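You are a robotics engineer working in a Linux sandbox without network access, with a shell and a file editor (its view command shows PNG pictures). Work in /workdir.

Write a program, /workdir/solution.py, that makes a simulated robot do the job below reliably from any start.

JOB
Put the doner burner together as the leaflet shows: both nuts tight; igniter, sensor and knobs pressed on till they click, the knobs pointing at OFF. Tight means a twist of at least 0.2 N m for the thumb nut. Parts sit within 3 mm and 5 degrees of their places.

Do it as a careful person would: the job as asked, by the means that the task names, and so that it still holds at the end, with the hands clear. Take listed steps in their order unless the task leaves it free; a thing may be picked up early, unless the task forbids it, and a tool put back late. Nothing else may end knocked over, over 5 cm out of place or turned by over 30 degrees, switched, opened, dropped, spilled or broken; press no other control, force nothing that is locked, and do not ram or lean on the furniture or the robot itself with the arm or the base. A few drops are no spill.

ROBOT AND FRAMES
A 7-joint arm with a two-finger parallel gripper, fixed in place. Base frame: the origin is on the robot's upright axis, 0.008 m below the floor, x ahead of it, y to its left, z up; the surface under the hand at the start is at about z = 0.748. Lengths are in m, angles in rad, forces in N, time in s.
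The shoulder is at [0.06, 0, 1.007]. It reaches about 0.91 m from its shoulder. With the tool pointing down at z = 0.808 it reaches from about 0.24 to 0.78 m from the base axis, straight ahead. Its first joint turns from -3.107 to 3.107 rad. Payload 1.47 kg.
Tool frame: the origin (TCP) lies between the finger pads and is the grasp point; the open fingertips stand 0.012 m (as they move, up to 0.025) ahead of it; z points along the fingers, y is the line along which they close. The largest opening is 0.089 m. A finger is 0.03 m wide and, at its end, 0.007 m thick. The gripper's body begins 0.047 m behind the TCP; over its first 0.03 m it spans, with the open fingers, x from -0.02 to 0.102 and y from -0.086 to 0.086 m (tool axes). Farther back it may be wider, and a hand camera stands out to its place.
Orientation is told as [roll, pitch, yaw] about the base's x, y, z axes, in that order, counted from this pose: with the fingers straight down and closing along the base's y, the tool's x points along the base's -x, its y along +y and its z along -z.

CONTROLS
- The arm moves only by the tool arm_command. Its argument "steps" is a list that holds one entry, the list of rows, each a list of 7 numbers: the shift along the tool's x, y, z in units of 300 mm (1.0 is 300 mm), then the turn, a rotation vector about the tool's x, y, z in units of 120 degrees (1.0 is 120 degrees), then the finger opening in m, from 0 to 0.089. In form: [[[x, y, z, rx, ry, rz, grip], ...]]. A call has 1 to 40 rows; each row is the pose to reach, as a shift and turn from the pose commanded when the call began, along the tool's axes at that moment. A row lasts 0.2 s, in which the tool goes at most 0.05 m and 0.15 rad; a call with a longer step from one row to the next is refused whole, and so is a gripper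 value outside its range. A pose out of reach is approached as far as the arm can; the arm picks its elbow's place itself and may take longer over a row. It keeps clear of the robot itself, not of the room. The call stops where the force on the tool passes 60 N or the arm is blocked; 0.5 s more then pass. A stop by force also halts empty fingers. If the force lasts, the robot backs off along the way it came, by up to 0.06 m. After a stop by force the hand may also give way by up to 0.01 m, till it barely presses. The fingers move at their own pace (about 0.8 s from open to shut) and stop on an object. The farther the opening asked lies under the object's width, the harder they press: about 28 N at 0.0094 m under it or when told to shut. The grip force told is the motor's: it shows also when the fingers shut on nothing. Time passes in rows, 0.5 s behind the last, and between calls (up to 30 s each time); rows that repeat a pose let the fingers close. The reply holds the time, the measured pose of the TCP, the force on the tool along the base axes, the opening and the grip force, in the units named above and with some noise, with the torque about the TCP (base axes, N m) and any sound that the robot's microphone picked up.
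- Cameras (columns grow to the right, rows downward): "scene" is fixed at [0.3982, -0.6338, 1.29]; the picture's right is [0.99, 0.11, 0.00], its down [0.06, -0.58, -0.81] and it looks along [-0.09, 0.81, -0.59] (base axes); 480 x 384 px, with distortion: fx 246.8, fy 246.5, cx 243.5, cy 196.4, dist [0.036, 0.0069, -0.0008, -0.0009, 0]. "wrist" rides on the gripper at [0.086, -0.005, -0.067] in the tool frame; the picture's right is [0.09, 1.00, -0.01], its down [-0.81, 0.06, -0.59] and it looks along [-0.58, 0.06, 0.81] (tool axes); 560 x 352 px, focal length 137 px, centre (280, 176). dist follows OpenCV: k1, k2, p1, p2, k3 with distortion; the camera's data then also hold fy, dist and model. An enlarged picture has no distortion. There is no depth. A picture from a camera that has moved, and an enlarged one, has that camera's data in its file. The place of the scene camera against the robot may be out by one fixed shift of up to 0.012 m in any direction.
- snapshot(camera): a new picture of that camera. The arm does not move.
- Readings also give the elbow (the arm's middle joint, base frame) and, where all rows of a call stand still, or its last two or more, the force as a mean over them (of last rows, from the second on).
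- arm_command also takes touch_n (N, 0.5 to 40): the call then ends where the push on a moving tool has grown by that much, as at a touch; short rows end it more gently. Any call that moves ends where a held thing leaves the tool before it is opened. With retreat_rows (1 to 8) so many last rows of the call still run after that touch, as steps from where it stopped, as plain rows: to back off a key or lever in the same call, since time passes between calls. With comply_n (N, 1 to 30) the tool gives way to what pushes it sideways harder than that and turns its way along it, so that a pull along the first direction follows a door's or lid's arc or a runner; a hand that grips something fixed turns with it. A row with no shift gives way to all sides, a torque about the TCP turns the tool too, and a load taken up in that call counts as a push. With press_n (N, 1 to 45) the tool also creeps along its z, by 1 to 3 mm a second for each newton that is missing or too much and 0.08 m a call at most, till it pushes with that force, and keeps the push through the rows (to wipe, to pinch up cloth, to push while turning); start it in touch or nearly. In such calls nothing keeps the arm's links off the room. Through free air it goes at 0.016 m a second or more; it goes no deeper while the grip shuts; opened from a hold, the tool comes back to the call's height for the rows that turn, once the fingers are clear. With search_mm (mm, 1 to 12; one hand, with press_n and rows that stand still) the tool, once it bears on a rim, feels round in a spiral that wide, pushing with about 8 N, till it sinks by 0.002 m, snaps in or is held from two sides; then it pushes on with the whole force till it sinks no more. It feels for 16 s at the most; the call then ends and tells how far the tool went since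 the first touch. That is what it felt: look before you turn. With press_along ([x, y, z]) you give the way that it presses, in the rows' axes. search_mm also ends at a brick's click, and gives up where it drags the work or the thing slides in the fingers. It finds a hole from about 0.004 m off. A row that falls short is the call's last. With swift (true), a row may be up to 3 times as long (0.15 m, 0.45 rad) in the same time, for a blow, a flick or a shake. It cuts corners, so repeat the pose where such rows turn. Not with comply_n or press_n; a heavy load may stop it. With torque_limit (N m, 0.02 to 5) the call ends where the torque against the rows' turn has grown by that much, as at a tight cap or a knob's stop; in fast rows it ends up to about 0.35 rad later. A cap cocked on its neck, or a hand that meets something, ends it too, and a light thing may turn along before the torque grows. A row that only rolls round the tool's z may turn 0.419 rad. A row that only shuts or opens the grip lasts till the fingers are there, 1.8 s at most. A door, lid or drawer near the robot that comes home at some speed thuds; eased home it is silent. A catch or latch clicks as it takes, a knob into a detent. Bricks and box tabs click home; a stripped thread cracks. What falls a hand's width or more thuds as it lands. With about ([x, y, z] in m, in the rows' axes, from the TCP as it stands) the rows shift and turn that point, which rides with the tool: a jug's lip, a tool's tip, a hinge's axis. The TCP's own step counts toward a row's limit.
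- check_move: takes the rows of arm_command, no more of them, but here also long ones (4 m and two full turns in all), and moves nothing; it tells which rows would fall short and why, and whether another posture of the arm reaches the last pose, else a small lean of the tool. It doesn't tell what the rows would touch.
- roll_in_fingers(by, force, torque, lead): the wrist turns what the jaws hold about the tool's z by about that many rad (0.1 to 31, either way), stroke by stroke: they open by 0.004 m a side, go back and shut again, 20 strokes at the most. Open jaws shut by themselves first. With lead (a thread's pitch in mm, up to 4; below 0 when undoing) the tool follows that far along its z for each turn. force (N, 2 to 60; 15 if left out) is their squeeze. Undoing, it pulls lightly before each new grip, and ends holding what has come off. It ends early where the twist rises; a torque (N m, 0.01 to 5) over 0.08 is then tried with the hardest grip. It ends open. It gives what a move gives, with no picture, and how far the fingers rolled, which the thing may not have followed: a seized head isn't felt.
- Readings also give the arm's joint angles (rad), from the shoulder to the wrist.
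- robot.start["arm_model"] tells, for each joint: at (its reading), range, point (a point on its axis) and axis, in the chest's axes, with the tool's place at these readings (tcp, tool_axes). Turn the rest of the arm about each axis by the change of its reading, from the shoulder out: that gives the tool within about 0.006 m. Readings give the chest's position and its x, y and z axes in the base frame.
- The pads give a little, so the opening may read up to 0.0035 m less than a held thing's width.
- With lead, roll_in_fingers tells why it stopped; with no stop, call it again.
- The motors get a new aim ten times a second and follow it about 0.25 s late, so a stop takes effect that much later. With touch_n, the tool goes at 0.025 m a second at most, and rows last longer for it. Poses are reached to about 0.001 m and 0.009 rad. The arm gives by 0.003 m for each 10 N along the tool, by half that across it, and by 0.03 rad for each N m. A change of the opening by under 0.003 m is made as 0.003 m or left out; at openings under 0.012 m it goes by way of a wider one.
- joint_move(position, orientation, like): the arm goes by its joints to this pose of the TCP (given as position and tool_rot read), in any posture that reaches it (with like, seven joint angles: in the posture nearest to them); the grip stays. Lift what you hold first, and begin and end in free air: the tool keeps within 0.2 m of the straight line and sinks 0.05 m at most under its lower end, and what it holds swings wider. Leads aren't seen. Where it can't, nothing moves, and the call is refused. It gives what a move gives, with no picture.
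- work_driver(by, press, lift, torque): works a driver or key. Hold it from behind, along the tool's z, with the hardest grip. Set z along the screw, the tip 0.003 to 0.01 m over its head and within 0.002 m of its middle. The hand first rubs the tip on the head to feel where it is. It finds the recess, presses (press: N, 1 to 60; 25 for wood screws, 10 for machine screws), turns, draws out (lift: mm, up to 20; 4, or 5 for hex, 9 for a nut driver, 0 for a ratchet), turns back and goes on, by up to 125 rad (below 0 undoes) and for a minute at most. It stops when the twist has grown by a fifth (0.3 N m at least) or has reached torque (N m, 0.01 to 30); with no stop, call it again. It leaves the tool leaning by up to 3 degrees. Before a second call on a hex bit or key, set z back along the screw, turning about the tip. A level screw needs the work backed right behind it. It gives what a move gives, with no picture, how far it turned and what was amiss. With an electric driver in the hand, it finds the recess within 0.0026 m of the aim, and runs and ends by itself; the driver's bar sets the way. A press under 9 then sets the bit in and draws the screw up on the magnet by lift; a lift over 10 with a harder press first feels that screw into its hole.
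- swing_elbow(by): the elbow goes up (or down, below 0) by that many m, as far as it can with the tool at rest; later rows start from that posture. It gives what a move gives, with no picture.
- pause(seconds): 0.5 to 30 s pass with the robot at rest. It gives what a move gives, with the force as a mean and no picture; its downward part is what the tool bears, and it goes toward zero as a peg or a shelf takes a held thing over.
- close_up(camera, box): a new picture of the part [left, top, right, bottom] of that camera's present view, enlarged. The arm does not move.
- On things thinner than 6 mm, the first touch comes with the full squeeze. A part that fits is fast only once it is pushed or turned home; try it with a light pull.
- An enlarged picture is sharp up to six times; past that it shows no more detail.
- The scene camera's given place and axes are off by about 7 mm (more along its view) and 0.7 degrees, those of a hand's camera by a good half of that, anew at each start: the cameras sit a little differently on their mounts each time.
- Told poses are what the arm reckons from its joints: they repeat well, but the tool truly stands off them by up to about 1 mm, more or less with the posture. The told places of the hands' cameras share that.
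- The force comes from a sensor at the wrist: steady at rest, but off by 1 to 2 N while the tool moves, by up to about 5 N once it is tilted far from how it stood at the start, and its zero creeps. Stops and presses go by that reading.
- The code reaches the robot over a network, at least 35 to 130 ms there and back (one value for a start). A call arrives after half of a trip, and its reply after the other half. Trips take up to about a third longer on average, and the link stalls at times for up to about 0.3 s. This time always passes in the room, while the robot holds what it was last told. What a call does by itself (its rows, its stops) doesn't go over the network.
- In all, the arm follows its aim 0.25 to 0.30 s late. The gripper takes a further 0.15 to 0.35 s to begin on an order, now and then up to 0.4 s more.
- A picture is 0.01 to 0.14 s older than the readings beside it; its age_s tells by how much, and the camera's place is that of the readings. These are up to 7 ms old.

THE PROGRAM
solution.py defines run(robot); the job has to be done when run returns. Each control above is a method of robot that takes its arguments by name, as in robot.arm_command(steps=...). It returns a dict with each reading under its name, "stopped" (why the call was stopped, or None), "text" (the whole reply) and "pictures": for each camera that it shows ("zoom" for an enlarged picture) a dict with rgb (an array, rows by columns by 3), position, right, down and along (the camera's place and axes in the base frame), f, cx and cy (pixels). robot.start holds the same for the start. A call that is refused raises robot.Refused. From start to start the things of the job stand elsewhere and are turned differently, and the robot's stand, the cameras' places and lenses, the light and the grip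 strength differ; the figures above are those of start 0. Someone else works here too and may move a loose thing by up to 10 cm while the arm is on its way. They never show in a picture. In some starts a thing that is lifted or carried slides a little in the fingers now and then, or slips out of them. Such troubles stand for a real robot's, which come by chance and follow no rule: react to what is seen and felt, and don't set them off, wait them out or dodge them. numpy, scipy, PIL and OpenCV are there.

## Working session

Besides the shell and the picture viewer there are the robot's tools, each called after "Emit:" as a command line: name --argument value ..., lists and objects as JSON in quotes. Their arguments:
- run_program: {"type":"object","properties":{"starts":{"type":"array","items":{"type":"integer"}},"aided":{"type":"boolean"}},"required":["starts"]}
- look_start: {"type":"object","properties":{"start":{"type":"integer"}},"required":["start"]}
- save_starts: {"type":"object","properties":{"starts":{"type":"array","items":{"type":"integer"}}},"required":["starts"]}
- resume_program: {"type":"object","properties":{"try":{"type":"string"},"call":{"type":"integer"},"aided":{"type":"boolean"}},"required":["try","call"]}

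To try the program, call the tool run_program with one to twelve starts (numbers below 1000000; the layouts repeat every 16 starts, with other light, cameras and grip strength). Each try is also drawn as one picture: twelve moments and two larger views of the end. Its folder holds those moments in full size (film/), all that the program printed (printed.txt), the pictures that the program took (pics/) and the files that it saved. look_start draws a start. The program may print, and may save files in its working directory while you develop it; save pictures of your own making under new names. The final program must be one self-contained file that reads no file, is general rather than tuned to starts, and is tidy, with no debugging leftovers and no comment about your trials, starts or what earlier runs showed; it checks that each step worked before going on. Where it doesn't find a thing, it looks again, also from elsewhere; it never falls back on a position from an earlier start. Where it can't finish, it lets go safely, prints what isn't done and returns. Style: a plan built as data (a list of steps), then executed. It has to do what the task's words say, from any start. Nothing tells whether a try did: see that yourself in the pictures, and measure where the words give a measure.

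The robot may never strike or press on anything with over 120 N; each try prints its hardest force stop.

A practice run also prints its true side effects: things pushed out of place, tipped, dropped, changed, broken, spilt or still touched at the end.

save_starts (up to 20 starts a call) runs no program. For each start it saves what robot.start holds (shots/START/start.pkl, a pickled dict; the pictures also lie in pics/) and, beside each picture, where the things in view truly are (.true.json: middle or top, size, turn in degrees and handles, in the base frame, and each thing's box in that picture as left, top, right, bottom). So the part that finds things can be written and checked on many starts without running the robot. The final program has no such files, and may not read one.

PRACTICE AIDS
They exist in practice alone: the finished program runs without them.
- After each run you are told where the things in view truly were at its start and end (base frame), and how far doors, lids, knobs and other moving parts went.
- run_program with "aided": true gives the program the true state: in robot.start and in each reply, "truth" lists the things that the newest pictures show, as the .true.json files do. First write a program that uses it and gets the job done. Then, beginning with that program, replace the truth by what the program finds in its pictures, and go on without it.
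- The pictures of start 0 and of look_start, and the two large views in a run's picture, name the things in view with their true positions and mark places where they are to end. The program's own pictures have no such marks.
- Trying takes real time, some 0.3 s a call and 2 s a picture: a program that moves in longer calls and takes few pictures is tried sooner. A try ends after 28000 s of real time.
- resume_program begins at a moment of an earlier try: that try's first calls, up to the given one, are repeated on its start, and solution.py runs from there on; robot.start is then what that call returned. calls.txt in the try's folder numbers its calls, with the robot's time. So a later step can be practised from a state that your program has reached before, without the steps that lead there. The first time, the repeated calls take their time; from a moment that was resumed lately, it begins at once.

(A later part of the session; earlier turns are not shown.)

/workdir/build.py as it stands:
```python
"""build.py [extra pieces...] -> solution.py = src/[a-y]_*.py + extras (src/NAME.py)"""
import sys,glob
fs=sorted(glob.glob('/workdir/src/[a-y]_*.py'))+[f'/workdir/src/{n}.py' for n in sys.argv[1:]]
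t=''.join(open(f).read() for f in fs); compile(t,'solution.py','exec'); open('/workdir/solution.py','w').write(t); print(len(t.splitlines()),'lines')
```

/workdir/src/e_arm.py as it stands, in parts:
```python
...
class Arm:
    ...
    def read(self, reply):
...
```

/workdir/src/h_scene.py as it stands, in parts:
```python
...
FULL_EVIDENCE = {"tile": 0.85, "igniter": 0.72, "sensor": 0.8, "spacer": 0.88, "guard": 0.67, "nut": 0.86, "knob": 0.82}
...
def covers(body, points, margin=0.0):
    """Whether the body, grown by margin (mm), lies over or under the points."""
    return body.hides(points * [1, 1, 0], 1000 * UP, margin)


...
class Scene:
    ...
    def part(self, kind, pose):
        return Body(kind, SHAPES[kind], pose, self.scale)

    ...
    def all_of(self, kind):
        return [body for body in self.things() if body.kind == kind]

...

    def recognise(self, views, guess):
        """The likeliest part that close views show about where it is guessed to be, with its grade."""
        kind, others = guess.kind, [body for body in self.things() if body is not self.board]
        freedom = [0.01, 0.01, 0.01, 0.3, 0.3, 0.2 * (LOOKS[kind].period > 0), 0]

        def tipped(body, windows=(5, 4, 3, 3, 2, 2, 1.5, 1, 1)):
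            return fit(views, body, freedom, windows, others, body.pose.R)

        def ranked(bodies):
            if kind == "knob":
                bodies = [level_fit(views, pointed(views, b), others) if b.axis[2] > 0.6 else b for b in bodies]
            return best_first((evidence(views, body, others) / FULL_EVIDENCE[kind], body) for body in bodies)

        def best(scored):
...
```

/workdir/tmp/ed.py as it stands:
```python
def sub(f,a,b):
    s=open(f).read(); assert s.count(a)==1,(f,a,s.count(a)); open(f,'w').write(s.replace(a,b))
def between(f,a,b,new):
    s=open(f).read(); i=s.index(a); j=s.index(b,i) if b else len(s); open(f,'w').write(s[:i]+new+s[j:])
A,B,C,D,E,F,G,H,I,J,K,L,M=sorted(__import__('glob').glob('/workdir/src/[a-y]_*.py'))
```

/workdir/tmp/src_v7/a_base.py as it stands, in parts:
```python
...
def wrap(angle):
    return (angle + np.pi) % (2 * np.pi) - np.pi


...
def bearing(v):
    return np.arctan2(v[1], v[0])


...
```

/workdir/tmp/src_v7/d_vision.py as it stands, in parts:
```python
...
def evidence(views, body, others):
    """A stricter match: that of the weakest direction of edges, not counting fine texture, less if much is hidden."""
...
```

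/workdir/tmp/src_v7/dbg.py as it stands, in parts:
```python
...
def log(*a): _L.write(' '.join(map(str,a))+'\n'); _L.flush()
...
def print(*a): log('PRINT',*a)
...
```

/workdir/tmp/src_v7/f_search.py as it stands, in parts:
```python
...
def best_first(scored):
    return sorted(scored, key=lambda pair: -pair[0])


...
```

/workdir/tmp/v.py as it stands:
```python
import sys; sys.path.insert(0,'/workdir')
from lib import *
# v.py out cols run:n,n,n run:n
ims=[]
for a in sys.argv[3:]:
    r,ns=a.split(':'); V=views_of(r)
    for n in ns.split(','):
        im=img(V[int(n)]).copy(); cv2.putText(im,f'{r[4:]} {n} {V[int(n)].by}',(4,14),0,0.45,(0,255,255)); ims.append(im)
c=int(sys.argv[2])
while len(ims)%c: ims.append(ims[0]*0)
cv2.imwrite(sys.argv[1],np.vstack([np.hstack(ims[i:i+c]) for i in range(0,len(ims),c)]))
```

```bash
cd /workdir && python3 - <<'E'
exec(open('/workdir/tmp/ed.py').read())
sub(H,'''            return best_first((evidence(views, body, others) / FULL_EVIDENCE[kind], body) for body in bodies)
''','''            return best_first((evidence(views, body, others) / FULL_EVIDENCE[kind] - 0.1 * self.mimicked(body), body)
                              for body in bodies)
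''')
sub(H,'''    def recognise(self, views, guess):''','''    def mimicked(self, part):
        """Whether what looks like a tile may be just the bars of the guard."""
        return part.kind == "tile" and any(
            covers(guard, part.middle) and abs(wrap(4 * bearing(part.pose.R[:, 0] @ guard.pose.R))) < 0.35
            for guard in self.all_of("guard"))

    def recognise(self, views, guess):''')
E
cat > tmp/gr.py <<'E'
import re,glob,sys,numpy as np
R={}
for d in sorted(sum((glob.glob(f'runs/{r}_start*') for r in sys.argv[1:]),[])):
    started=False
    for l in open(d+'/log.txt'):
        started|=l.startswith('STEP')
        m=re.search(r'RECOG (\w+) v\[(\d+).*-> (\w+)\[.*tilt\d+ (\d\.\d+)',l)
        if m: R.setdefault((m[1] if started else 'survey',m[3]),[]).append((float(m[4]),d[-3:]+':'+m[2]))
        m=re.search(r'match (\w+) v\[(\d+).*?\] (\d\.\d+) (\w+)\[',l)
        if m: R.setdefault((m[1],m[4]),[]).append((float(m[3]),d[-3:]+':'+m[2]))
        m=re.search(r'CHECKED (\w+).* (\S+)$',l)
        if m: R.setdefault(('height',m[1]),[]).append((float(m[2]),d[-3:]))
for k in sorted(R):
    v=sorted(R[k]); print(k,len(v),'med',v[len(v)//2][0],'max',v[-1][0],' '.join('%.2f@%s'%x for x in v[:4]))
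E
python3 tmp/gr.py 035
```

```text
('calibrate_on', 'case') 12 med 0.76 max 0.79 0.69@104:25 0.72@105:25 0.72@t96:25 0.75@t97:25
('check', 'guard') 11 med 0.93 max 1.01 0.86@104:120 0.86@t96:123 0.90@101:106 0.90@107:118
('check', 'igniter') 11 med 1.15 max 1.18 1.04@102:84 1.09@106:80 1.10@107:84 1.13@t98:86
('check', 'knob') 22 med 1.11 max 1.19 0.98@t99:146 1.05@102:157 1.06@102:166 1.07@103:146
('check', 'nut') 44 med 0.95 max 0.99 0.84@t99:126 0.88@106:126 0.90@106:122 0.90@106:138
('check', 'sensor') 11 med 1.07 max 1.12 1.04@106:89 1.04@t97:87 1.04@t98:95 1.05@103:89
('check', 'spacer') 22 med 1.04 max 1.09 0.91@t97:96 0.93@104:104 0.96@104:112 1.00@t98:104
('check', 'tile') 47 med 0.97 max 1.1 0.74@104:69 0.80@102:60 0.80@104:79 0.82@102:76
('height', 'guard') 11 med 22.1 max 22.6 21.10@t96 21.80@103 22.00@101 22.00@104
('height', 'igniter') 11 med 3.5 max 5.0 2.30@106 3.00@104 3.50@101 3.50@102
('height', 'knob') 22 med 7.0 max 7.9 6.10@106 6.10@106 6.20@104 6.30@t98
('height', 'nut') 44 med 35.2 max 39.6 28.10@106 29.20@104 29.70@104 29.80@101
('height', 'sensor') 11 med 3.5 max 4.8 2.40@106 3.50@101 3.50@102 3.50@103
('height', 'spacer') 22 med 0.0 max 2.4 -1.10@104 0.00@101 0.00@101 0.00@103
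('height', 'tile') 47 med 0.0 max 2.5 -0.30@106 0.00@100 0.00@101 0.00@101
('inspect', 'guard') 11 med 1.18 max 1.28 1.01@106:109 1.07@104:115 1.10@t96:118 1.16@102:113
('inspect', 'igniter') 12 med 0.97 max 1.11 0.88@t96:80 0.92@t99:75 0.94@t97:73 0.95@t98:81
('inspect', 'knob') 25 med 1.08 max 1.17 0.00@102:149 0.77@106:141 0.98@103:141 1.00@t99:141
('inspect', 'nut') 22 med 0.98 max 1.08 0.90@103:117 0.91@t99:117 0.92@104:123 0.94@106:129
('inspect', 'sensor') 11 med 1.02 max 1.08 0.94@101:76 0.99@107:88 1.00@t99:84 1.01@103:84
('inspect', 'spacer') 22 med 1.05 max 1.1 0.90@106:101 0.99@107:97 1.01@105:97 1.01@t98:107
('inspect', 'tile') 73 med 0.98 max 1.09 0.38@t96:65 0.81@102:63 0.83@t96:68 0.83@t99:63
('pick', 'guard') 11 med 0.78 max 0.82 0.65@104:117 0.65@106:111 0.76@t98:117 0.77@t97:109
('pick', 'igniter') 12 med 0.79 max 0.83 0.76@t99:77 0.77@101:69 0.77@t97:75 0.77@t98:83
('pick', 'knob') 24 med 0.88 max 0.9 0.84@104:158 0.84@106:147 0.84@107:156 0.84@t99:143
('pick', 'nut') 22 med 0.85 max 0.87 0.83@104:125 0.83@107:123 0.83@t96:128 0.83@t99:119
('pick', 'sensor') 11 med 0.87 max 0.88 0.81@102:90 0.85@t96:95 0.86@105:82 0.86@t97:84
('pick', 'spacer') 22 med 0.92 max 0.93 0.82@107:99 0.83@101:95 0.84@t96:112 0.88@106:103
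('pick', 'tile') 64 med 0.9 max 0.94 0.74@t98:43 0.74@t99:65 0.75@102:65 0.79@107:73
('sight_case', 'case') 387 med 0.72 max 0.84 0.51@104:114 0.51@t96:87 0.52@t96:105 0.53@102:129
('sight_held', 'guard') 11 med 0.75 max 0.77 0.66@104:119 0.68@102:117 0.71@106:113 0.74@t97:111
('sight_held', 'igniter') 11 med 0.81 max 0.83 0.75@t97:77 0.79@105:75 0.79@t96:88 0.79@t98:85
('sight_held', 'knob') 22 med 0.91 max 0.94 0.29@104:160 0.82@103:154 0.86@103:145 0.86@t99:145
('sight_held', 'nut') 22 med 0.86 max 0.89 0.72@t99:121 0.76@t97:119 0.79@104:127 0.80@106:121
('sight_held', 'sensor') 11 med 0.84 max 0.87 0.67@t99:88 0.76@101:80 0.79@105:84 0.81@t97:86
('sight_held', 'spacer') 22 med 0.78 max 0.89 0.62@106:97 0.67@103:97 0.68@101:97 0.68@106:105
('sight_held', 'tile') 62 med 0.87 max 0.93 0.75@107:67 0.76@102:75 0.76@t97:61 0.76@t99:71
('sight_rest', 'guard') 40 med 0.71 max 0.89 0.57@104:53 0.64@t99:66 0.65@100:88 0.65@100:94
('sight_rest', 'rest') 22 med 0.52 max 0.74 0.47@100:82 0.48@100:97 0.50@100:79 0.50@102:70
('survey', 'guard') 7 med 1.19 max 1.22 1.05@104:29 1.14@102:29 1.14@t96:29 1.19@100:29
('survey', 'igniter') 12 med 0.94 max 1.06 0.90@104:33 0.90@t99:37 0.91@102:37 0.91@t96:35
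('survey', 'knob') 10 med 1.08 max 1.12 0.76@102:33 1.00@t99:31 1.02@103:29 1.04@t99:33
('survey', 'sensor') 11 med 0.98 max 1.02 0.93@100:33 0.95@107:35 0.96@103:31 0.97@104:31
('survey', 'spacer') 1 med 0.94 max 0.94 0.94@t98:35
('survey', 'tile') 10 med 0.99 max 1.07 0.93@101:29 0.94@107:31 0.97@t96:31 0.98@t98:31
```

```bash
cd /workdir && for d in runs/035*; do echo $d $(grep -o "heard.*" $d/log.txt | cut -c1-30 | sort | uniq -c | tr '\n' ' '); done; ./ctx 035_start104 "does not go in" 36 1 1 180 | grep -v fly_over; python3 tmp/v.py tmp/o.png 3 035_start104:158,160,161,50,52,53
```

```text
runs/035_start100
runs/035_start101 4 heard: snap
runs/035_start102 4 heard: snap 1 heard: thud stopped in row 3:
runs/035_start103 4 heard: snap
runs/035_start104 3 heard: snap 1 heard: snap stopped in row 5:
runs/035_start105 4 heard: snap
runs/035_start106 4 heard: snap
runs/035_start107 4 heard: snap
runs/035_start96 4 heard: snap
runs/035_start97 4 heard: snap
runs/035_start98 4 heard: snap
runs/035_start99 4 heard: snap
 t179.5 go<settle [0.3426 0.225 0.7917] y-2.62 l0.01 q3 0.15 q7 0.14 F [ 0.3 -0.1 -0.1] T [0. 0.04 0. ] w57.7 0
 t180.9 lower<pick [0.3429 0.2252 0.7748] y-2.62 l0.01 q3 0.15 q7 0.15 F [ 0.1 0.5 -0.3] T [-0.08 0.02 0. ] w57.7 0
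 t182.3 grip<pick [0.343 0.2253 0.7749] y-2.62 l0.01 q3 0.15 q7 0.15 F [-0.1 0.4 0.1] T [-0.16 0.05 0. ] w43.1 25
 t183.5 go<pick [0.3427 0.2253 0.7958] y-2.62 l0.01 q3 0.16 q7 0.13 F [-0.1 0. -0.5] T [-0.01 0. -0.01] w43.1 25
 match sight_case v[46] 0.59 case[0.7252 0.193 0.7905] yaw-74 tilt0 
 match sight_held v[47] 0.90 tile[0.7446 0.2482 0.8691] yaw106 tilt5 
 t190.8 go<settle [0.7436 0.247 0.8277] y-1.28 l0.06 q3 0.10 q7 -1.49 F [ 0.2 0.4 -0.7] T [-0.08 0.02 0. ] w43.1 25
 t191.6 go<settle [0.7435 0.2469 0.8278] y-1.28 l0.05 q3 0.10 q7 -1.49 F [ 0.1 0.7 -0.9] T [-0.11 0.01 -0.01] w43.1 25
 t193.4 lower<insert [0.7433 0.2466 0.8208] y-1.28 l0.05 q3 0.10 q7 -1.49 F [-0.4 -0.3 0. ] T [-0.04 0.12 0. ] w43.1 26 stopped in row 4: TOUCH
 t194.6 lower<insert [0.743 0.2465 0.821 ] y-1.27 l0.05 q3 0.10 q7 -1.50 F [0.4 0.6 0.3] T [-0.06 0.03 -0.01] w43.1 25 stopped in row 1: TOUCH
 match sight_case v[48] 0.68 case[0.7253 0.1929 0.7905] yaw-74 tilt0 
 match sight_held v[49] 0.89 tile[0.7454 0.2473 0.8707] yaw106 tilt5 
 t198.6 go<settle [0.7439 0.2464 0.8283] y-1.29 l0.05 q3 0.10 q7 -1.48 F [ 0.2 0.4 -0.6] T [-0.07 0.02 0. ] w43.1 25
 t199.4 go<settle [0.7433 0.2467 0.8274] y-1.29 l0.05 q3 0.10 q7 -1.48 F [ 0.2 0.5 -0.8] T [-0.08 0.02 0. ] w43.1 25
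 t200.2 go<settle [0.7437 0.2458 0.8278] y-1.28 l0.05 q3 0.11 q7 -1.49 F [-0.1 0.6 -0.8] T [-0.1 -0.01 -0.01] w43.1 25
 t201.9 lower<insert [0.7438 0.246 0.821 ] y-1.28 l0.05 q3 0.11 q7 -1.49 F [-0.5 0.5 0.7] T [-0.09 -0.02 0. ] w43.1 25 stopped in row 4: TOUCH
 t202.7 lower<insert [0.7438 0.246 0.821 ] y-1.28 l0.05 q3 0.11 q7 -1.49 F [-0.2 0.6 2.8] T [-0.13 0.04 -0.01] w43.1 25
 t219.5 insert<put_in [0.7439 0.246 0.8209] y-1.31 l0.05 q3 0.11 q7 -1.46 F [-0. 1.1 5.3] T [-0.06 0.03 0.05] w43.1 25 out of reach, approached as far as the arm can: row 5 (row 5:
 t220.3 lower<insert [0.7438 0.246 0.8209] y-1.31 l0.05 q3 0.11 q7 -1.46 F [3.4 0.7 8.4] T [-0.14 0.07 0.05] w43.1 25
 match sight_case v[50] 0.75 case[0.7256 0.1926 0.7905] yaw-74 tilt0 
 match sight_held v[51] 0.87 tile[0.7434 0.2468 0.8653] yaw106 tilt5 
 t224.7 go<settle [0.742 0.2456 0.8222] y-1.28 l0.04 q3 0.12 q7 -1.48 F [1.1 0.3 0.5] T [ 0. -0.03 -0.02] w43.1 25
 t225.4 go<settle [0.7428 0.246 0.825 ] y-1.28 l0.04 q3 0.12 q7 -1.48 F [ 0.1 0.2 -0.9] T [-0.03 0.01 0. ] w43.1 24
 t226.2 go<settle [0.7428 0.2459 0.8264] y-1.28 l0.05 q3 0.12 q7 -1.48 F [ 0.3 0.5 -0.5] T [-0.08 0.05 -0.01] w43.1 24
 t227.8 lower<insert [0.7425 0.2459 0.8207] y-1.28 l0.05 q3 0.12 q7 -1.48 F [0.3 0.3 0.2] T [-0.05 0.04 0.01] w43.1 24 stopped in row 4: TOUCH
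 t228.9 lower<insert [0.7432 0.2466 0.8205] y-1.28 l0.05 q3 0.12 q7 -1.48 F [-0.1 0.4 0.4] T [-0.13 0.06 -0.01] w43.1 25 stopped in row 2: TOUCH
 t246.1 insert<put_in [0.7495 0.2481 0.8203] y-1.30 l0.08 q3 0.12 q7 -1.46 F [0.6 0.2 5.1] T [-0.15 -0.14 0. ] w43.1 24 the tool went since the first touch: [0.0063, 0.0016, -0.000
 t247.6 lower<insert [0.7487 0.248 0.8201] y-1.30 l0.08 q3 0.12 q7 -1.46 F [-0.1 0.6 0.8] T [-0.08 -0.01 -0.01] w43.1 24 stopped in row 2: TOUCH
 t264.8 insert<put_in [0.7511 0.2495 0.8208] y-1.31 l0.07 q3 0.12 q7 -1.44 F [-0.2 0.8 5.3] T [-0.02 -0.07 0.24] w43.1 25 the tool went since the first touch: [0.0023, 0.0017, 0.00
 t266.0 lower<insert [0.7515 0.2495 0.8207] y-1.31 l0.08 q3 0.12 q7 -1.45 F [-0.3 0.3 1.1] T [-0.02 0. 0.01] w43.1 26 stopped in row 2: TOUCH
PRINT tile 2: the tile does not go in
 t267.6 rise<free_hand [0.7522 0.2498 0.8904] y-1.31 l0.12 q3 0.13 q7 -1.44 F [ 0.2 0.5 -0.6] T [-0.08 0.02 -0.01] w43.1 26
```

View /workdir/tmp/o.png

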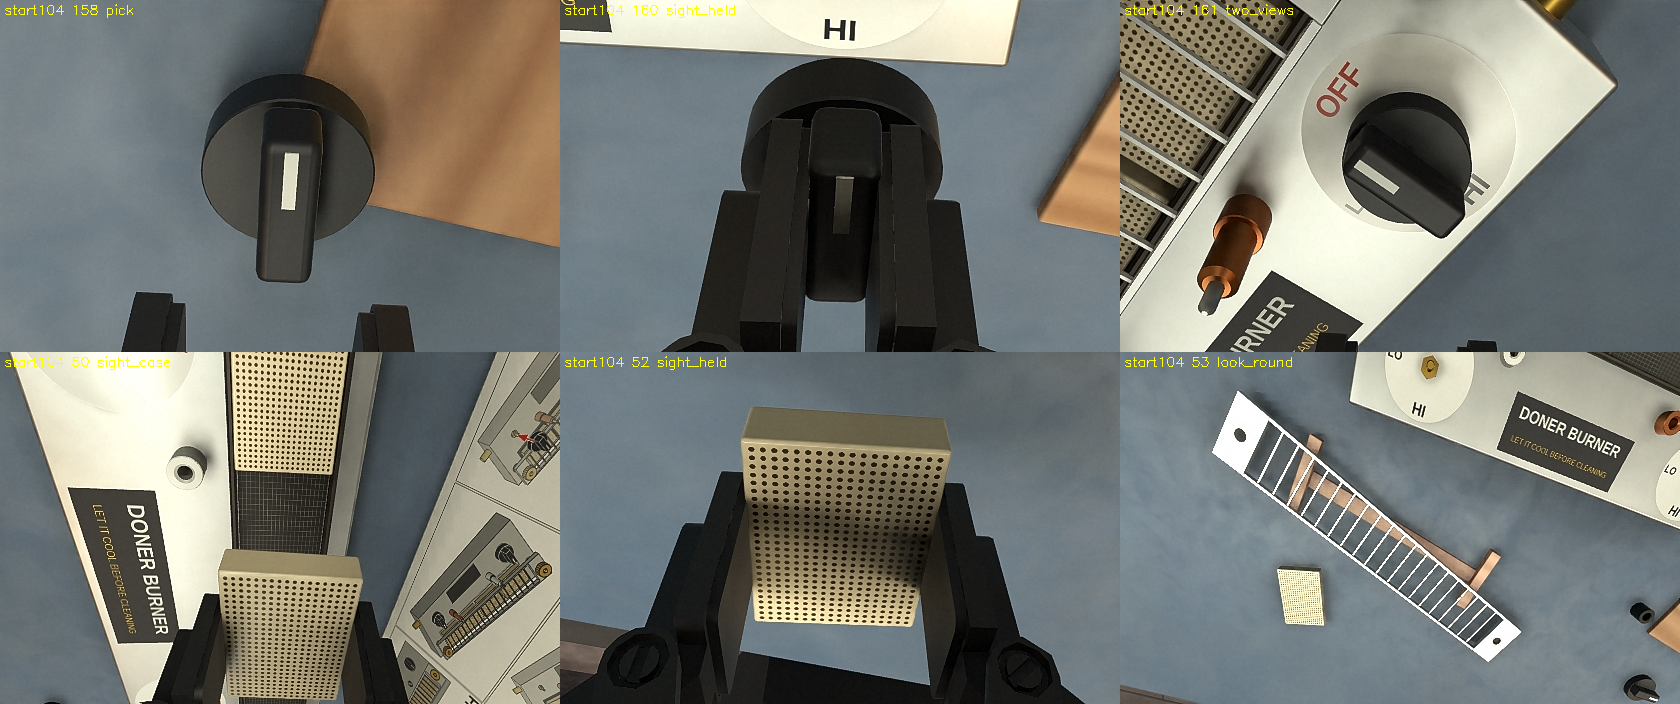

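```bash
cd /workdir && python3 build.py dbg && cp -r src tmp/src_v8
```

```text
2134 lines
```

Emit:
run_program --starts '[108,109,110,111,112,113,114,115,116,117,118,119]'

```text
start 108: the program ran to its end; ended at 1331 s after 775 calls; force stops 0; side effects: none; picture: runs/037_start108/film.png
truly, at the start (base frame, m): burner case middle [0.698, -0.09, 0.784], turned -84.0 degrees; burner tile middle [0.637, 0.158, 0.744], turned 86.0 degrees; burner tile middle [0.709, 0.232, 0.744], turned -52.0 degrees; burner tile middle [0.634, 0.283, 0.744], turned 135.0 degrees; burner tile middle [0.336, 0.062, 0.744], turned 71.0 degrees; burner guard middle [0.516, -0.097, 0.756], turned 88.0 degrees; spacer middle [0.462, -0.196, 0.749], turned 55.0 degrees; spacer middle [0.454, -0.275, 0.749], turned 105.0 degrees; thumb nut middle [0.729, -0.359, 0.745], turned 96.0 degrees; gas knob middle [0.501, -0.425, 0.761], turned -119.0 degrees; spark igniter middle [0.609, -0.474, 0.773], turned -102.0 degrees; thumb nut middle [0.438, -0.353, 0.745], turned -79.0 degrees; gas knob middle [0.4, -0.479, 0.752], turned 93.0 degrees; flame sensor middle [0.574, -0.551, 0.773], turned 1.0 degrees; guard rest middle [0.533, -0.085, 0.745], turned -89.0 degrees
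truly, at the end (base frame, m): burner case middle [0.698, -0.09, 0.784], turned -84.0 degrees; burner tile middle [0.736, -0.11, 0.79], turned -85.0 degrees; burner tile middle [0.723, 0.035, 0.79], turned -85.0 degrees; burner tile middle [0.744, -0.184, 0.79], turned 95.0 degrees; burner tile middle [0.73, -0.038, 0.79], turned -85.0 degrees; burner guard middle [0.734, -0.075, 0.81], turned 96.0 degrees; spacer middle [0.717, 0.093, 0.795], turned 7.0 degrees; thumb nut middle [0.75, -0.242, 0.822], turned -8.0 degrees; gas knob middle [0.672, -0.211, 0.803], turned -85.0 degrees; spark igniter middle [0.68, -0.006, 0.811], turned -54.0 degrees; thumb nut middle [0.717, 0.093, 0.822], turned -153.0 degrees; gas knob middle [0.647, 0.048, 0.803], turned -85.0 degrees; flame sensor middle [0.694, -0.151, 0.811], turned 36.0 degrees; burner leaflet middle [0.943, -0.122, 0.874], turned -92.0 degrees; guard rest middle [0.533, -0.085, 0.745], turned -89.0 degrees; parts board middle [0.555, -0.45, 0.749], turned -94.0 degrees

start 109: the program ran to its end; ended at 1388 s after 809 calls; force stops 0; side effects: none; picture: runs/037_start109/film.png
truly, at the start (base frame, m): burner case middle [0.655, 0.205, 0.785], turned -90.0 degrees; burner tile middle [0.421, 0.466, 0.746], turned -171.0 degrees; burner tile middle [0.314, 0.566, 0.746], turned 135.0 degrees; burner tile middle [0.365, 0.213, 0.746], turned -49.0 degrees; burner tile middle [0.615, 0.531, 0.746], turned -48.0 degrees; burner guard middle [0.508, 0.222, 0.758], turned -94.0 degrees; spacer middle [0.505, -0.354, 0.75], turned 18.0 degrees; spacer middle [0.703, -0.069, 0.75], turned 68.0 degrees; thumb nut middle [0.592, -0.1, 0.755], turned -152.0 degrees; gas knob middle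 [0.463, -0.175, 0.754], turned -159.0 degrees; spark igniter middle [0.679, -0.228, 0.774], turned -115.0 degrees; thumb nut middle [0.86, -0.068, 0.746], turned -86.0 degrees; gas knob middle [0.591, -0.356, 0.754], turned -97.0 degrees; flame sensor middle [0.645, -0.177, 0.774], turned 49.0 degrees; parts board middle [0.618, -0.161, 0.75], turned -61.0 degrees
truly, at the end (base frame, m): burner case middle [0.656, 0.206, 0.785], turned -90.0 degrees; burner tile middle [0.691, 0.254, 0.791], turned -90.0 degrees; burner tile middle [0.692, 0.326, 0.791], turned 90.0 degrees; burner tile middle [0.692, 0.183, 0.791], turned 90.0 degrees; burner tile middle [0.692, 0.111, 0.791], turned 90.0 degrees; burner guard middle [0.693, 0.218, 0.811], turned -90.0 degrees; spacer middle [0.691, 0.385, 0.796], turned -174.0 degrees; thumb nut middle [0.692, 0.052, 0.822], turned -140.0 degrees; gas knob middle [0.618, 0.346, 0.804], turned -90.0 degrees; spark igniter middle [0.645, 0.29, 0.812], turned -70.0 degrees; thumb nut middle [0.691, 0.385, 0.822], turned -50.0 degrees; gas knob middle [0.619, 0.089, 0.804], turned -90.0 degrees; flame sensor middle [0.646, 0.146, 0.812], turned 79.0 degrees; guard rest middle [0.513, 0.216, 0.747], turned -85.0 degrees; parts board middle [0.618, -0.161, 0.75], turned -61.0 degrees; burner leaflet middle [0.897, 0.308, 0.868], turned -82.0 degrees

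start 110: the program ran to its end; ended at 1312 s after 761 calls; force stops 0; side effects: none; picture: runs/037_start110/film.png
truly, at the start (base frame, m): burner case middle [0.7, 0.169, 0.791], turned -72.0 degrees; burner tile middle [0.561, 0.454, 0.752], turned 101.0 degrees; burner tile middle [0.297, 0.396, 0.752], turned 51.0 degrees; burner tile middle [0.543, 0.586, 0.752], turned 178.0 degrees; burner tile middle [0.776, 0.412, 0.752], turned 78.0 degrees; burner guard middle [0.491, 0.218, 0.763], turned 89.0 degrees; spacer middle [0.758, -0.152, 0.756], turned 15.0 degrees; spacer middle [0.503, -0.281, 0.756], turned -125.0 degrees; thumb nut middle [0.835, -0.162, 0.752], turned 84.0 degrees; gas knob middle [0.563, -0.266, 0.768], turned -37.0 degrees; spark igniter middle [0.651, -0.299, 0.779], turned 148.0 degrees; thumb nut middle [0.392, -0.25, 0.752], turned 177.0 degrees; gas knob middle [0.494, -0.343, 0.76], turned 7.0 degrees; flame sensor middle [0.65, -0.239, 0.779], turned -3.0 degrees; parts board middle [0.611, -0.237, 0.756], turned -94.0 degrees
truly, at the end (base frame, m): burner case middle [0.7, 0.169, 0.791], turned -72.0 degrees; burner tile middle [0.741, 0.158, 0.796], turned -72.0 degrees; burner tile middle [0.764, 0.091, 0.796], turned -72.0 degrees; burner tile middle [0.72, 0.225, 0.796], turned -72.0 degrees; burner tile middle [0.697, 0.293, 0.796], turned 108.0 degrees; burner guard middle [0.731, 0.192, 0.816], turned -72.0 degrees; spacer middle [0.679, 0.348, 0.801], turned -78.0 degrees; thumb nut middle [0.679, 0.347, 0.827], turned 67.0 degrees; gas knob middle [0.623, 0.289, 0.809], turned -72.0 degrees; spark igniter middle [0.665, 0.245, 0.817], turned -169.0 degrees; thumb nut middle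 [0.781, 0.037, 0.827], turned 142.0 degrees; gas knob middle [0.701, 0.05, 0.809], turned -71.0 degrees; flame sensor middle [0.709, 0.111, 0.817], turned 32.0 degrees; burner leaflet middle [0.944, 0.126, 0.877], turned -90.0 degrees; guard rest middle [0.492, 0.218, 0.752], turned -90.0 degrees; parts board middle [0.611, -0.237, 0.756], turned -94.0 degrees

start 111: the program ran to its end; ended at 1506 s after 813 calls; force stops 0; side effects: none; picture: runs/037_start111/film.png
truly, at the start (base frame, m): burner case middle [0.701, -0.066, 0.781], turned -80.0 degrees; burner tile middle [0.548, 0.196, 0.743], turned 69.0 degrees; burner tile middle [0.33, 0.118, 0.743], turned -14.0 degrees; burner tile middle [0.556, 0.43, 0.743], turned 60.0 degrees; burner tile middle [0.654, 0.291, 0.743], turned 158.0 degrees; burner guard middle [0.54, -0.052, 0.754], turned -94.0 degrees; spacer middle [0.522, -0.26, 0.747], turned 67.0 degrees; spacer middle [0.474, -0.363, 0.747], turned -80.0 degrees; thumb nut middle [0.467, -0.2, 0.744], turned 175.0 degrees; gas knob middle [0.579, -0.428, 0.758], turned -96.0 degrees; spark igniter middle [0.631, -0.462, 0.769], turned -47.0 degrees; thumb nut middle [0.363, -0.038, 0.744], turned -2.0 degrees; gas knob middle [0.351, -0.461, 0.75], turned -8.0 degrees; flame sensor middle [0.66, -0.424, 0.769], turned -137.0 degrees; guard rest middle [0.531, -0.027, 0.743], turned -81.0 degrees
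truly, at the end (base frame, m): burner case middle [0.701, -0.066, 0.781], turned -80.0 degrees; burner tile middle [0.713, 0.052, 0.786], turned -80.0 degrees; burner tile middle [0.726, -0.014, 0.786], turned -80.0 degrees; burner tile middle [0.75, -0.15, 0.786], turned -80.0 degrees; burner tile middle [0.739, -0.082, 0.786], turned 101.0 degrees; burner guard middle [0.733, -0.048, 0.805], turned -80.0 degrees; spacer middle [0.704, 0.107, 0.79], turned -21.0 degrees; thumb nut middle [0.76, -0.204, 0.815], turned -26.0 degrees; gas knob middle [0.686, -0.181, 0.798], turned -80.0 degrees; spark igniter middle [0.677, 0.011, 0.805], turned -8.0 degrees; thumb nut middle [0.704, 0.107, 0.815], turned 158.0 degrees; gas knob middle [0.643, 0.059, 0.798], turned -80.0 degrees; flame sensor middle [0.701, -0.124, 0.805], turned -109.0 degrees; burner leaflet middle [0.944, -0.033, 0.867], turned -77.0 degrees; guard rest middle [0.531, -0.027, 0.743], turned -81.0 degrees; parts board middle [0.609, -0.4, 0.747], turned -99.0 degrees

start 112: the program ran to its end; ended at 1216 s after 665 calls; force stops 0; side effects: none; picture: runs/037_start112/film.png
truly, at the start (base frame, m): burner case middle [0.644, 0.073, 0.79], turned -98.0 degrees; burner tile middle [0.332, 0.197, 0.754], turned 71.0 degrees; burner tile middle [0.359, 0.438, 0.754], turned -8.0 degrees; burner tile middle [0.586, 0.398, 0.754], turned -162.0 degrees; burner tile middle [0.519, 0.446, 0.754], turned 31.0 degrees; burner guard middle [0.483, 0.131, 0.766], turned -83.0 degrees; spacer middle [0.496, -0.077, 0.758], turned -118.0 degrees; spacer middle [0.779, 0.026, 0.758], turned 4.0 degrees; thumb nut middle [0.748, -0.321, 0.754], turned 58.0 degrees; gas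 knob middle [0.54, -0.276, 0.769], turned -105.0 degrees; spark igniter middle [0.623, -0.317, 0.779], turned -154.0 degrees; thumb nut middle [0.405, -0.324, 0.754], turned -178.0 degrees; gas knob middle [0.576, -0.343, 0.769], turned -19.0 degrees; flame sensor middle [0.641, -0.277, 0.779], turned -18.0 degrees; guard rest middle [0.467, 0.154, 0.755], turned -66.0 degrees
truly, at the end (base frame, m): burner case middle [0.642, 0.072, 0.79], turned -97.0 degrees; burner tile middle [0.689, 0.178, 0.796], turned 83.0 degrees; burner tile middle [0.673, 0.046, 0.796], turned 83.0 degrees; burner tile middle [0.664, -0.019, 0.796], turned -97.0 degrees; burner tile middle [0.681, 0.112, 0.796], turned 83.0 degrees; burner guard middle [0.678, 0.078, 0.814], turned -97.0 degrees; spacer middle [0.697, 0.232, 0.8], turned -31.0 degrees; thumb nut middle [0.657, -0.074, 0.825], turned 141.0 degrees; gas knob middle [0.595, -0.03, 0.808], turned -97.0 degrees; spark igniter middle [0.643, 0.15, 0.815], turned -161.0 degrees; thumb nut middle [0.697, 0.231, 0.825], turned -50.0 degrees; gas knob middle [0.625, 0.205, 0.808], turned -97.0 degrees; flame sensor middle [0.626, 0.019, 0.815], turned 19.0 degrees; parts board middle [0.585, -0.248, 0.758], turned -71.0 degrees; guard rest middle [0.467, 0.154, 0.755], turned -66.0 degrees; burner leaflet middle [0.882, 0.184, 0.883], turned -79.0 degrees

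start 113: the program ran to its end; ended at 1473 s after 851 calls; force stops 0; side effects: none; picture: runs/037_start113/film.png
truly, at the start (base frame, m): burner case middle [0.653, 0.353, 0.779], turned -88.0 degrees; burner tile middle [0.37, 0.539, 0.743], turned 109.0 degrees; burner tile middle [0.25, 0.558, 0.743], turned -46.0 degrees; burner tile middle [0.461, 0.592, 0.743], turned -130.0 degrees; burner tile middle [0.284, 0.317, 0.743], turned 132.0 degrees; burner guard middle [0.498, 0.238, 0.755], turned -85.0 degrees; spacer middle [0.449, 0.097, 0.747], turned 6.0 degrees; spacer middle [0.428, 0.137, 0.747], turned -36.0 degrees; thumb nut middle [0.495, -0.123, 0.743], turned 59.0 degrees; gas knob middle [0.581, -0.068, 0.757], turned -107.0 degrees; thumb nut middle [0.751, 0.019, 0.743], turned -85.0 degrees; gas knob middle [0.737, -0.086, 0.75], turned -21.0 degrees; guard rest middle [0.511, 0.247, 0.744], turned -78.0 degrees; parts board middle [0.614, -0.089, 0.747], turned -59.0 degrees
truly, at the end (base frame, m): burner case middle [0.654, 0.355, 0.779], turned -88.0 degrees; burner tile middle [0.691, 0.269, 0.784], turned 92.0 degrees; burner tile middle [0.688, 0.334, 0.784], turned -88.0 degrees; burner tile middle [0.686, 0.4, 0.784], turned -88.0 degrees; burner tile middle [0.682, 0.466, 0.784], turned -88.0 degrees; burner guard middle [0.687, 0.368, 0.802], turned -88.0 degrees; spacer middle [0.681, 0.52, 0.788], turned -66.0 degrees; thumb nut middle [0.693, 0.216, 0.813], turned 45.0 degrees; gas knob middle [0.616, 0.482, 0.796], turned -88.0 degrees; spark igniter middle [0.642, 0.431, 0.803], turned 26.0 degrees; thumb nut middle [0.681, 0.519, 0.813], turned -69.0 degrees; gas knob middle [0.625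, 0.248, 0.796], turned -88.0 degrees; flame sensor middle [0.647, 0.3, 0.803], turned -19.0 degrees; guard rest middle [0.511, 0.247, 0.744], turned -78.0 degrees; burner leaflet middle [0.92, 0.239, 0.88], turned -73.0 degrees

start 114: the program ran to its end; ended at 1400 s after 803 calls; force stops 0; side effects: none; picture: runs/037_start114/film.png
truly, at the start (base frame, m): burner case middle [0.676, -0.073, 0.786], turned -114.0 degrees; burner tile middle [0.802, 0.209, 0.745], turned -75.0 degrees; burner tile middle [0.682, 0.259, 0.745], turned 68.0 degrees; burner tile middle [0.454, 0.054, 0.745], turned 118.0 degrees; burner tile middle [0.408, 0.22, 0.745], turned 1.0 degrees; burner guard middle [0.52, 0.03, 0.756], turned 66.0 degrees; spacer middle [0.417, -0.151, 0.75], turned -106.0 degrees; thumb nut middle [0.485, -0.456, 0.754], turned 28.0 degrees; gas knob middle [0.429, -0.359, 0.761], turned 130.0 degrees; spark igniter middle [0.538, -0.398, 0.773], turned 173.0 degrees; thumb nut middle [0.63, -0.338, 0.745], turned 138.0 degrees; gas knob middle [0.272, -0.366, 0.753], turned -113.0 degrees; flame sensor middle [0.53, -0.459, 0.773], turned -173.0 degrees; guard rest middle [0.54, 0.02, 0.745], turned -109.0 degrees
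truly, at the end (base frame, m): burner case middle [0.676, -0.073, 0.786], turned -114.0 degrees; burner tile middle [0.762, 0.026, 0.792], turned -114.0 degrees; burner tile middle [0.701, -0.111, 0.792], turned 66.0 degrees; burner tile middle [0.67, -0.178, 0.792], turned -114.0 degrees; burner tile middle [0.731, -0.043, 0.792], turned 66.0 degrees; burner guard middle [0.716, -0.078, 0.812], turned 66.0 degrees; spacer middle [0.787, 0.081, 0.796], turned -165.0 degrees; thumb nut middle [0.644, -0.234, 0.824], turned -15.0 degrees; gas knob middle [0.702, 0.076, 0.805], turned -114.0 degrees; spark igniter middle [0.703, 0.011, 0.813], turned -140.0 degrees; thumb nut middle [0.787, 0.081, 0.824], turned 125.0 degrees; gas knob middle [0.592, -0.167, 0.805], turned -114.0 degrees; flame sensor middle [0.641, -0.125, 0.813], turned -134.0 degrees; guard rest middle [0.54, 0.02, 0.745], turned -109.0 degrees; parts board middle [0.507, -0.371, 0.75], turned -108.0 degrees; burner leaflet middle [0.907, -0.13, 0.879], turned -107.0 degrees

start 115: the program ran to its end; ended at 1489 s after 765 calls; force stops 0; side effects: none; picture: runs/037_start115/film.png
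truly, at the start (base frame, m): burner case middle [0.673, -0.03, 0.794], turned -86.0 degrees; burner tile middle [0.684, 0.238, 0.755], turned 22.0 degrees; burner tile middle [0.324, 0.369, 0.755], turned 171.0 degrees; burner tile middle [0.426, 0.393, 0.755], turned -137.0 degrees; burner tile middle [0.514, 0.265, 0.755], turned -121.0 degrees; burner guard middle [0.413, -0.043, 0.766], turned 107.0 degrees; spacer middle [0.355, -0.281, 0.76], turned -52.0 degrees; spacer middle [0.591, -0.316, 0.768], turned -127.0 degrees; thumb nut middle [0.699, -0.525, 0.756], turned 103.0 degrees; gas knob middle [0.466, -0.349, 0.767], turned 177.0 degrees; spark igniter middle [0.613, -0.377, 0.782], turned 108.0 degrees; thumb nut middle [0.479, -0.249, 0.756], turned -1.0 degrees; gas knob middle [0.589, -0.424, 0.771], turned -57.0 degrees; flame sensor middle [0.629, -0.474, 0.782], turned -63.0 degrees; guard rest middle [0.435, -0.027, 0.756], turned -68.0 degrees; parts board middle [0.571, -0.384, 0.76], turned -76.0 degrees
truly, at the end (base frame, m): burner case middle [0.672, -0.03, 0.794], turned -86.0 degrees; burner tile middle [0.709, -0.051, 0.799], turned -86.0 degrees; burner tile middle [0.704, 0.019, 0.799], turned 94.0 degrees; burner tile middle [0.698, 0.091, 0.799], turned -86.0 degrees; burner tile middle [0.714, -0.121, 0.799], turned 94.0 degrees; burner guard middle [0.706, -0.014, 0.819], turned 94.0 degrees; spacer middle [0.695, 0.147, 0.804], turned -50.0 degrees; thumb nut middle [0.694, 0.147, 0.83], turned -60.0 degrees; gas knob middle [0.644, -0.146, 0.812], turned -86.0 degrees; spark igniter middle [0.656, 0.052, 0.819], turned 112.0 degrees; thumb nut middle [0.718, -0.178, 0.83], turned 165.0 degrees; gas knob middle [0.626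, 0.105, 0.812], turned -86.0 degrees; flame sensor middle [0.666, -0.089, 0.819], turned -25.0 degrees; burner leaflet middle [0.87, -0.003, 0.878], turned -88.0 degrees; guard rest middle [0.435, -0.027, 0.756], turned -68.0 degrees; parts board middle [0.571, -0.384, 0.76], turned -76.0 degrees

start 116: the program ran to its end; ended at 1282 s after 757 calls; force stops 0; side effects: none; picture: runs/037_start116/film.png
truly, at the start (base frame, m): burner case middle [0.678, 0.143, 0.788], turned -88.0 degrees; burner tile middle [0.71, 0.514, 0.75], turned -97.0 degrees; burner tile middle [0.426, 0.462, 0.75], turned -149.0 degrees; burner tile middle [0.568, 0.521, 0.75], turned -44.0 degrees; burner tile middle [0.345, 0.214, 0.75], turned -25.0 degrees; burner guard middle [0.498, 0.119, 0.759], turned 105.0 degrees; spacer middle [0.441, 0.007, 0.754], turned -97.0 degrees; spacer middle [0.367, -0.063, 0.754], turned -54.0 degrees; thumb nut middle [0.724, -0.133, 0.758], turned -93.0 degrees; gas knob middle [0.64, -0.244, 0.765], turned -57.0 degrees; spark igniter middle [0.64, -0.31, 0.777], turned -4.0 degrees; thumb nut middle [0.43, -0.144, 0.75], turned 124.0 degrees; gas knob middle [0.556, -0.414, 0.757], turned -156.0 degrees; flame sensor middle [0.689, -0.231, 0.777], turned 18.0 degrees; guard rest middle [0.521, 0.13, 0.75], turned -77.0 degrees
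truly, at the end (base frame, m): burner case middle [0.678, 0.144, 0.788], turned -88.0 degrees; burner tile middle [0.711, 0.193, 0.794], turned -87.0 degrees; burner tile middle [0.708, 0.263, 0.794], turned -88.0 degrees; burner tile middle [0.718, 0.051, 0.794], turned 92.0 degrees; burner tile middle [0.715, 0.122, 0.794], turned 93.0 degrees; burner guard middle [0.713, 0.157, 0.813], turned 92.0 degrees; spacer middle [0.706, 0.321, 0.798], turned -96.0 degrees; thumb nut middle [0.72, -0.006, 0.825], turned 121.0 degrees; gas knob middle [0.636, 0.28, 0.807], turned -88.0 degrees; spark igniter middle [0.664, 0.226, 0.814], turned 45.0 degrees; thumb nut middle [0.706, 0.32, 0.825], turned 8.0 degrees; gas knob middle [0.647, 0.028, 0.807], turned -88.0 degrees; flame sensor middle [0.67, 0.085, 0.814], turned 35.0 degrees; guard rest middle [0.521, 0.13, 0.75], turned -77.0 degrees; burner leaflet middle [0.944, 0.074, 0.886], turned -90.0 degrees; parts board middle [0.641, -0.208, 0.754], turned -101.0 degrees

start 117: the program ran to its end; ended at 1197 s after 647 calls; force stops 0; side effects: none; picture: runs/037_start117/film.png
truly, at the start (base frame, m): burner case middle [0.63, -0.271, 0.786], turned -106.0 degrees; burner tile middle [0.742, 0.105, 0.748], turned 71.0 degrees; burner tile middle [0.41, -0.015, 0.748], turned -47.0 degrees; burner tile middle [0.708, 0.006, 0.748], turned -10.0 degrees; burner tile middle [0.511, -0.026, 0.748], turned -50.0 degrees; burner guard middle [0.453, -0.285, 0.759], turned 54.0 degrees; spacer middle [0.492, -0.518, 0.76], turned 146.0 degrees; spacer middle [0.426, -0.727, 0.753], turned -8.0 degrees; thumb nut middle [0.612, -0.51, 0.749], turned 66.0 degrees; gas knob middle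 [0.279, -0.405, 0.756], turned -144.0 degrees; spark igniter middle [0.472, -0.615, 0.774], turned 153.0 degrees; thumb nut middle [0.431, -0.489, 0.757], turned -10.0 degrees; gas knob middle [0.304, -0.657, 0.756], turned 108.0 degrees; flame sensor middle [0.482, -0.665, 0.774], turned -102.0 degrees; guard rest middle [0.443, -0.277, 0.749], turned -106.0 degrees
truly, at the end (base frame, m): burner case middle [0.63, -0.271, 0.786], turned -106.0 degrees; burner tile middle [0.656, -0.302, 0.791], turned -107.0 degrees; burner tile middle [0.694, -0.171, 0.791], turned 74.0 degrees; burner tile middle [0.637, -0.367, 0.791], turned -106.0 degrees; burner tile middle [0.676, -0.237, 0.791], turned -106.0 degrees; burner guard middle [0.666, -0.269, 0.81], turned 74.0 degrees; spacer middle [0.71, -0.118, 0.795], turned 51.0 degrees; thumb nut middle [0.71, -0.118, 0.82], turned 44.0 degrees; gas knob middle [0.634, -0.134, 0.803], turned -106.0 degrees; spark igniter middle [0.643, -0.192, 0.81], turned -163.0 degrees; thumb nut middle [0.621, -0.42, 0.82], turned -64.0 degrees; gas knob middle [0.565, -0.366, 0.803], turned -106.0 degrees; flame sensor middle [0.605, -0.322, 0.81], turned -68.0 degrees; guard rest middle [0.443, -0.278, 0.749], turned -106.0 degrees; burner leaflet middle [0.879, -0.374, 0.868], turned -117.0 degrees; parts board middle [0.455, -0.591, 0.753], turned -108.0 degrees

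start 118: the program ran to its end; ended at 1231 s after 683 calls; force stops 0; side effects: none; picture: runs/037_start118/film.png
truly, at the start (base frame, m): burner case middle [0.678, 0.138, 0.793], turned -80.0 degrees; burner tile middle [0.605, 0.526, 0.753], turned 151.0 degrees; burner tile middle [0.594, 0.443, 0.753], turned -33.0 degrees; burner tile middle [0.513, 0.38, 0.753], turned -2.0 degrees; burner tile middle [0.378, 0.187, 0.753], turned -12.0 degrees; burner guard middle [0.474, 0.124, 0.764], turned 87.0 degrees; spacer middle [0.493, -0.129, 0.766], turned -79.0 degrees; spacer middle [0.74, -0.291, 0.757], turned -171.0 degrees; thumb nut middle [0.482, -0.213, 0.761], turned -171.0 degrees; gas knob middle [0.548, -0.21, 0.769], turned 32.0 degrees; spark igniter middle [0.625, -0.23, 0.781], turned 138.0 degrees; thumb nut middle [0.322, -0.283, 0.753], turned 114.0 degrees; gas knob middle [0.581, -0.324, 0.769], turned -35.0 degrees; flame sensor middle [0.61, -0.303, 0.781], turned 61.0 degrees; parts board middle [0.566, -0.227, 0.757], turned -73.0 degrees
truly, at the end (base frame, m): burner case middle [0.679, 0.138, 0.793], turned -80.0 degrees; burner tile middle [0.732, 0.048, 0.799], turned 100.0 degrees; burner tile middle [0.693, 0.265, 0.799], turned 100.0 degrees; burner tile middle [0.719, 0.121, 0.799], turned 100.0 degrees; burner tile middle [0.706, 0.192, 0.799], turned 100.0 degrees; burner guard middle [0.713, 0.156, 0.819], turned 100.0 degrees; spacer middle [0.684, 0.324, 0.803], turned -131.0 degrees; thumb nut middle [0.742, -0.01, 0.83], turned 173.0 degrees; gas knob middle [0.662, 0.015, 0.812], turned -80.0 degrees; spark igniter middle [0.654, 0.221, 0.82], turned -168.0 degrees; thumb nut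 middle [0.683, 0.323, 0.83], turned 148.0 degrees; gas knob middle [0.617, 0.272, 0.812], turned -80.0 degrees; flame sensor middle [0.679, 0.077, 0.82], turned 41.0 degrees; guard rest middle [0.488, 0.114, 0.753], turned -80.0 degrees; burner leaflet middle [0.913, 0.234, 0.888], turned -82.0 degrees; parts board middle [0.566, -0.227, 0.757], turned -73.0 degrees

start 119: the program ran to its end; ended at 1319 s after 723 calls; force stops 0; side effects: none; picture: runs/037_start119/film.png
truly, at the start (base frame, m): burner case middle [0.656, 0.205, 0.791], turned -84.0 degrees; burner tile middle [0.473, 0.682, 0.754], turned 43.0 degrees; burner tile middle [0.709, 0.5, 0.754], turned -161.0 degrees; burner tile middle [0.31, 0.418, 0.754], turned -37.0 degrees; burner tile middle [0.547, 0.479, 0.754], turned -9.0 degrees; burner guard middle [0.507, 0.182, 0.767], turned -91.0 degrees; spacer middle [0.644, -0.034, 0.759], turned -124.0 degrees; spacer middle [0.778, -0.038, 0.759], turned 15.0 degrees; thumb nut middle [0.408, -0.205, 0.755], turned 69.0 degrees; gas knob middle [0.491, -0.183, 0.761], turned -140.0 degrees; spark igniter middle [0.671, -0.196, 0.78], turned 10.0 degrees; thumb nut middle [0.42, 0.116, 0.755], turned 6.0 degrees; gas knob middle [0.64, -0.231, 0.769], turned -50.0 degrees; flame sensor middle [0.713, -0.215, 0.78], turned 79.0 degrees; guard rest middle [0.499, 0.172, 0.756], turned -69.0 degrees
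truly, at the end (base frame, m): burner case middle [0.656, 0.21, 0.791], turned -84.0 degrees; burner tile middle [0.692, 0.191, 0.796], turned 96.0 degrees; burner tile middle [0.685, 0.258, 0.796], turned -85.0 degrees; burner tile middle [0.698, 0.125, 0.796], turned -84.0 degrees; burner tile middle [0.679, 0.324, 0.796], turned 95.0 degrees; burner guard middle [0.689, 0.225, 0.815], turned -84.0 degrees; spacer middle [0.673, 0.379, 0.801], turned 111.0 degrees; thumb nut middle [0.704, 0.071, 0.825], turned -103.0 degrees; gas knob middle [0.633, 0.099, 0.808], turned -84.0 degrees; spark igniter middle [0.639, 0.287, 0.815], turned 60.0 degrees; thumb nut middle [0.673, 0.378, 0.825], turned -136.0 degrees; gas knob middle [0.609, 0.336, 0.808], turned -84.0 degrees; flame sensor middle [0.652, 0.154, 0.815], turned 118.0 degrees; guard rest middle [0.499, 0.172, 0.756], turned -69.0 degrees; burner leaflet middle [0.895, 0.182, 0.891], turned -76.0 degrees; parts board middle [0.62, -0.175, 0.759], turned -65.0 degrees
```

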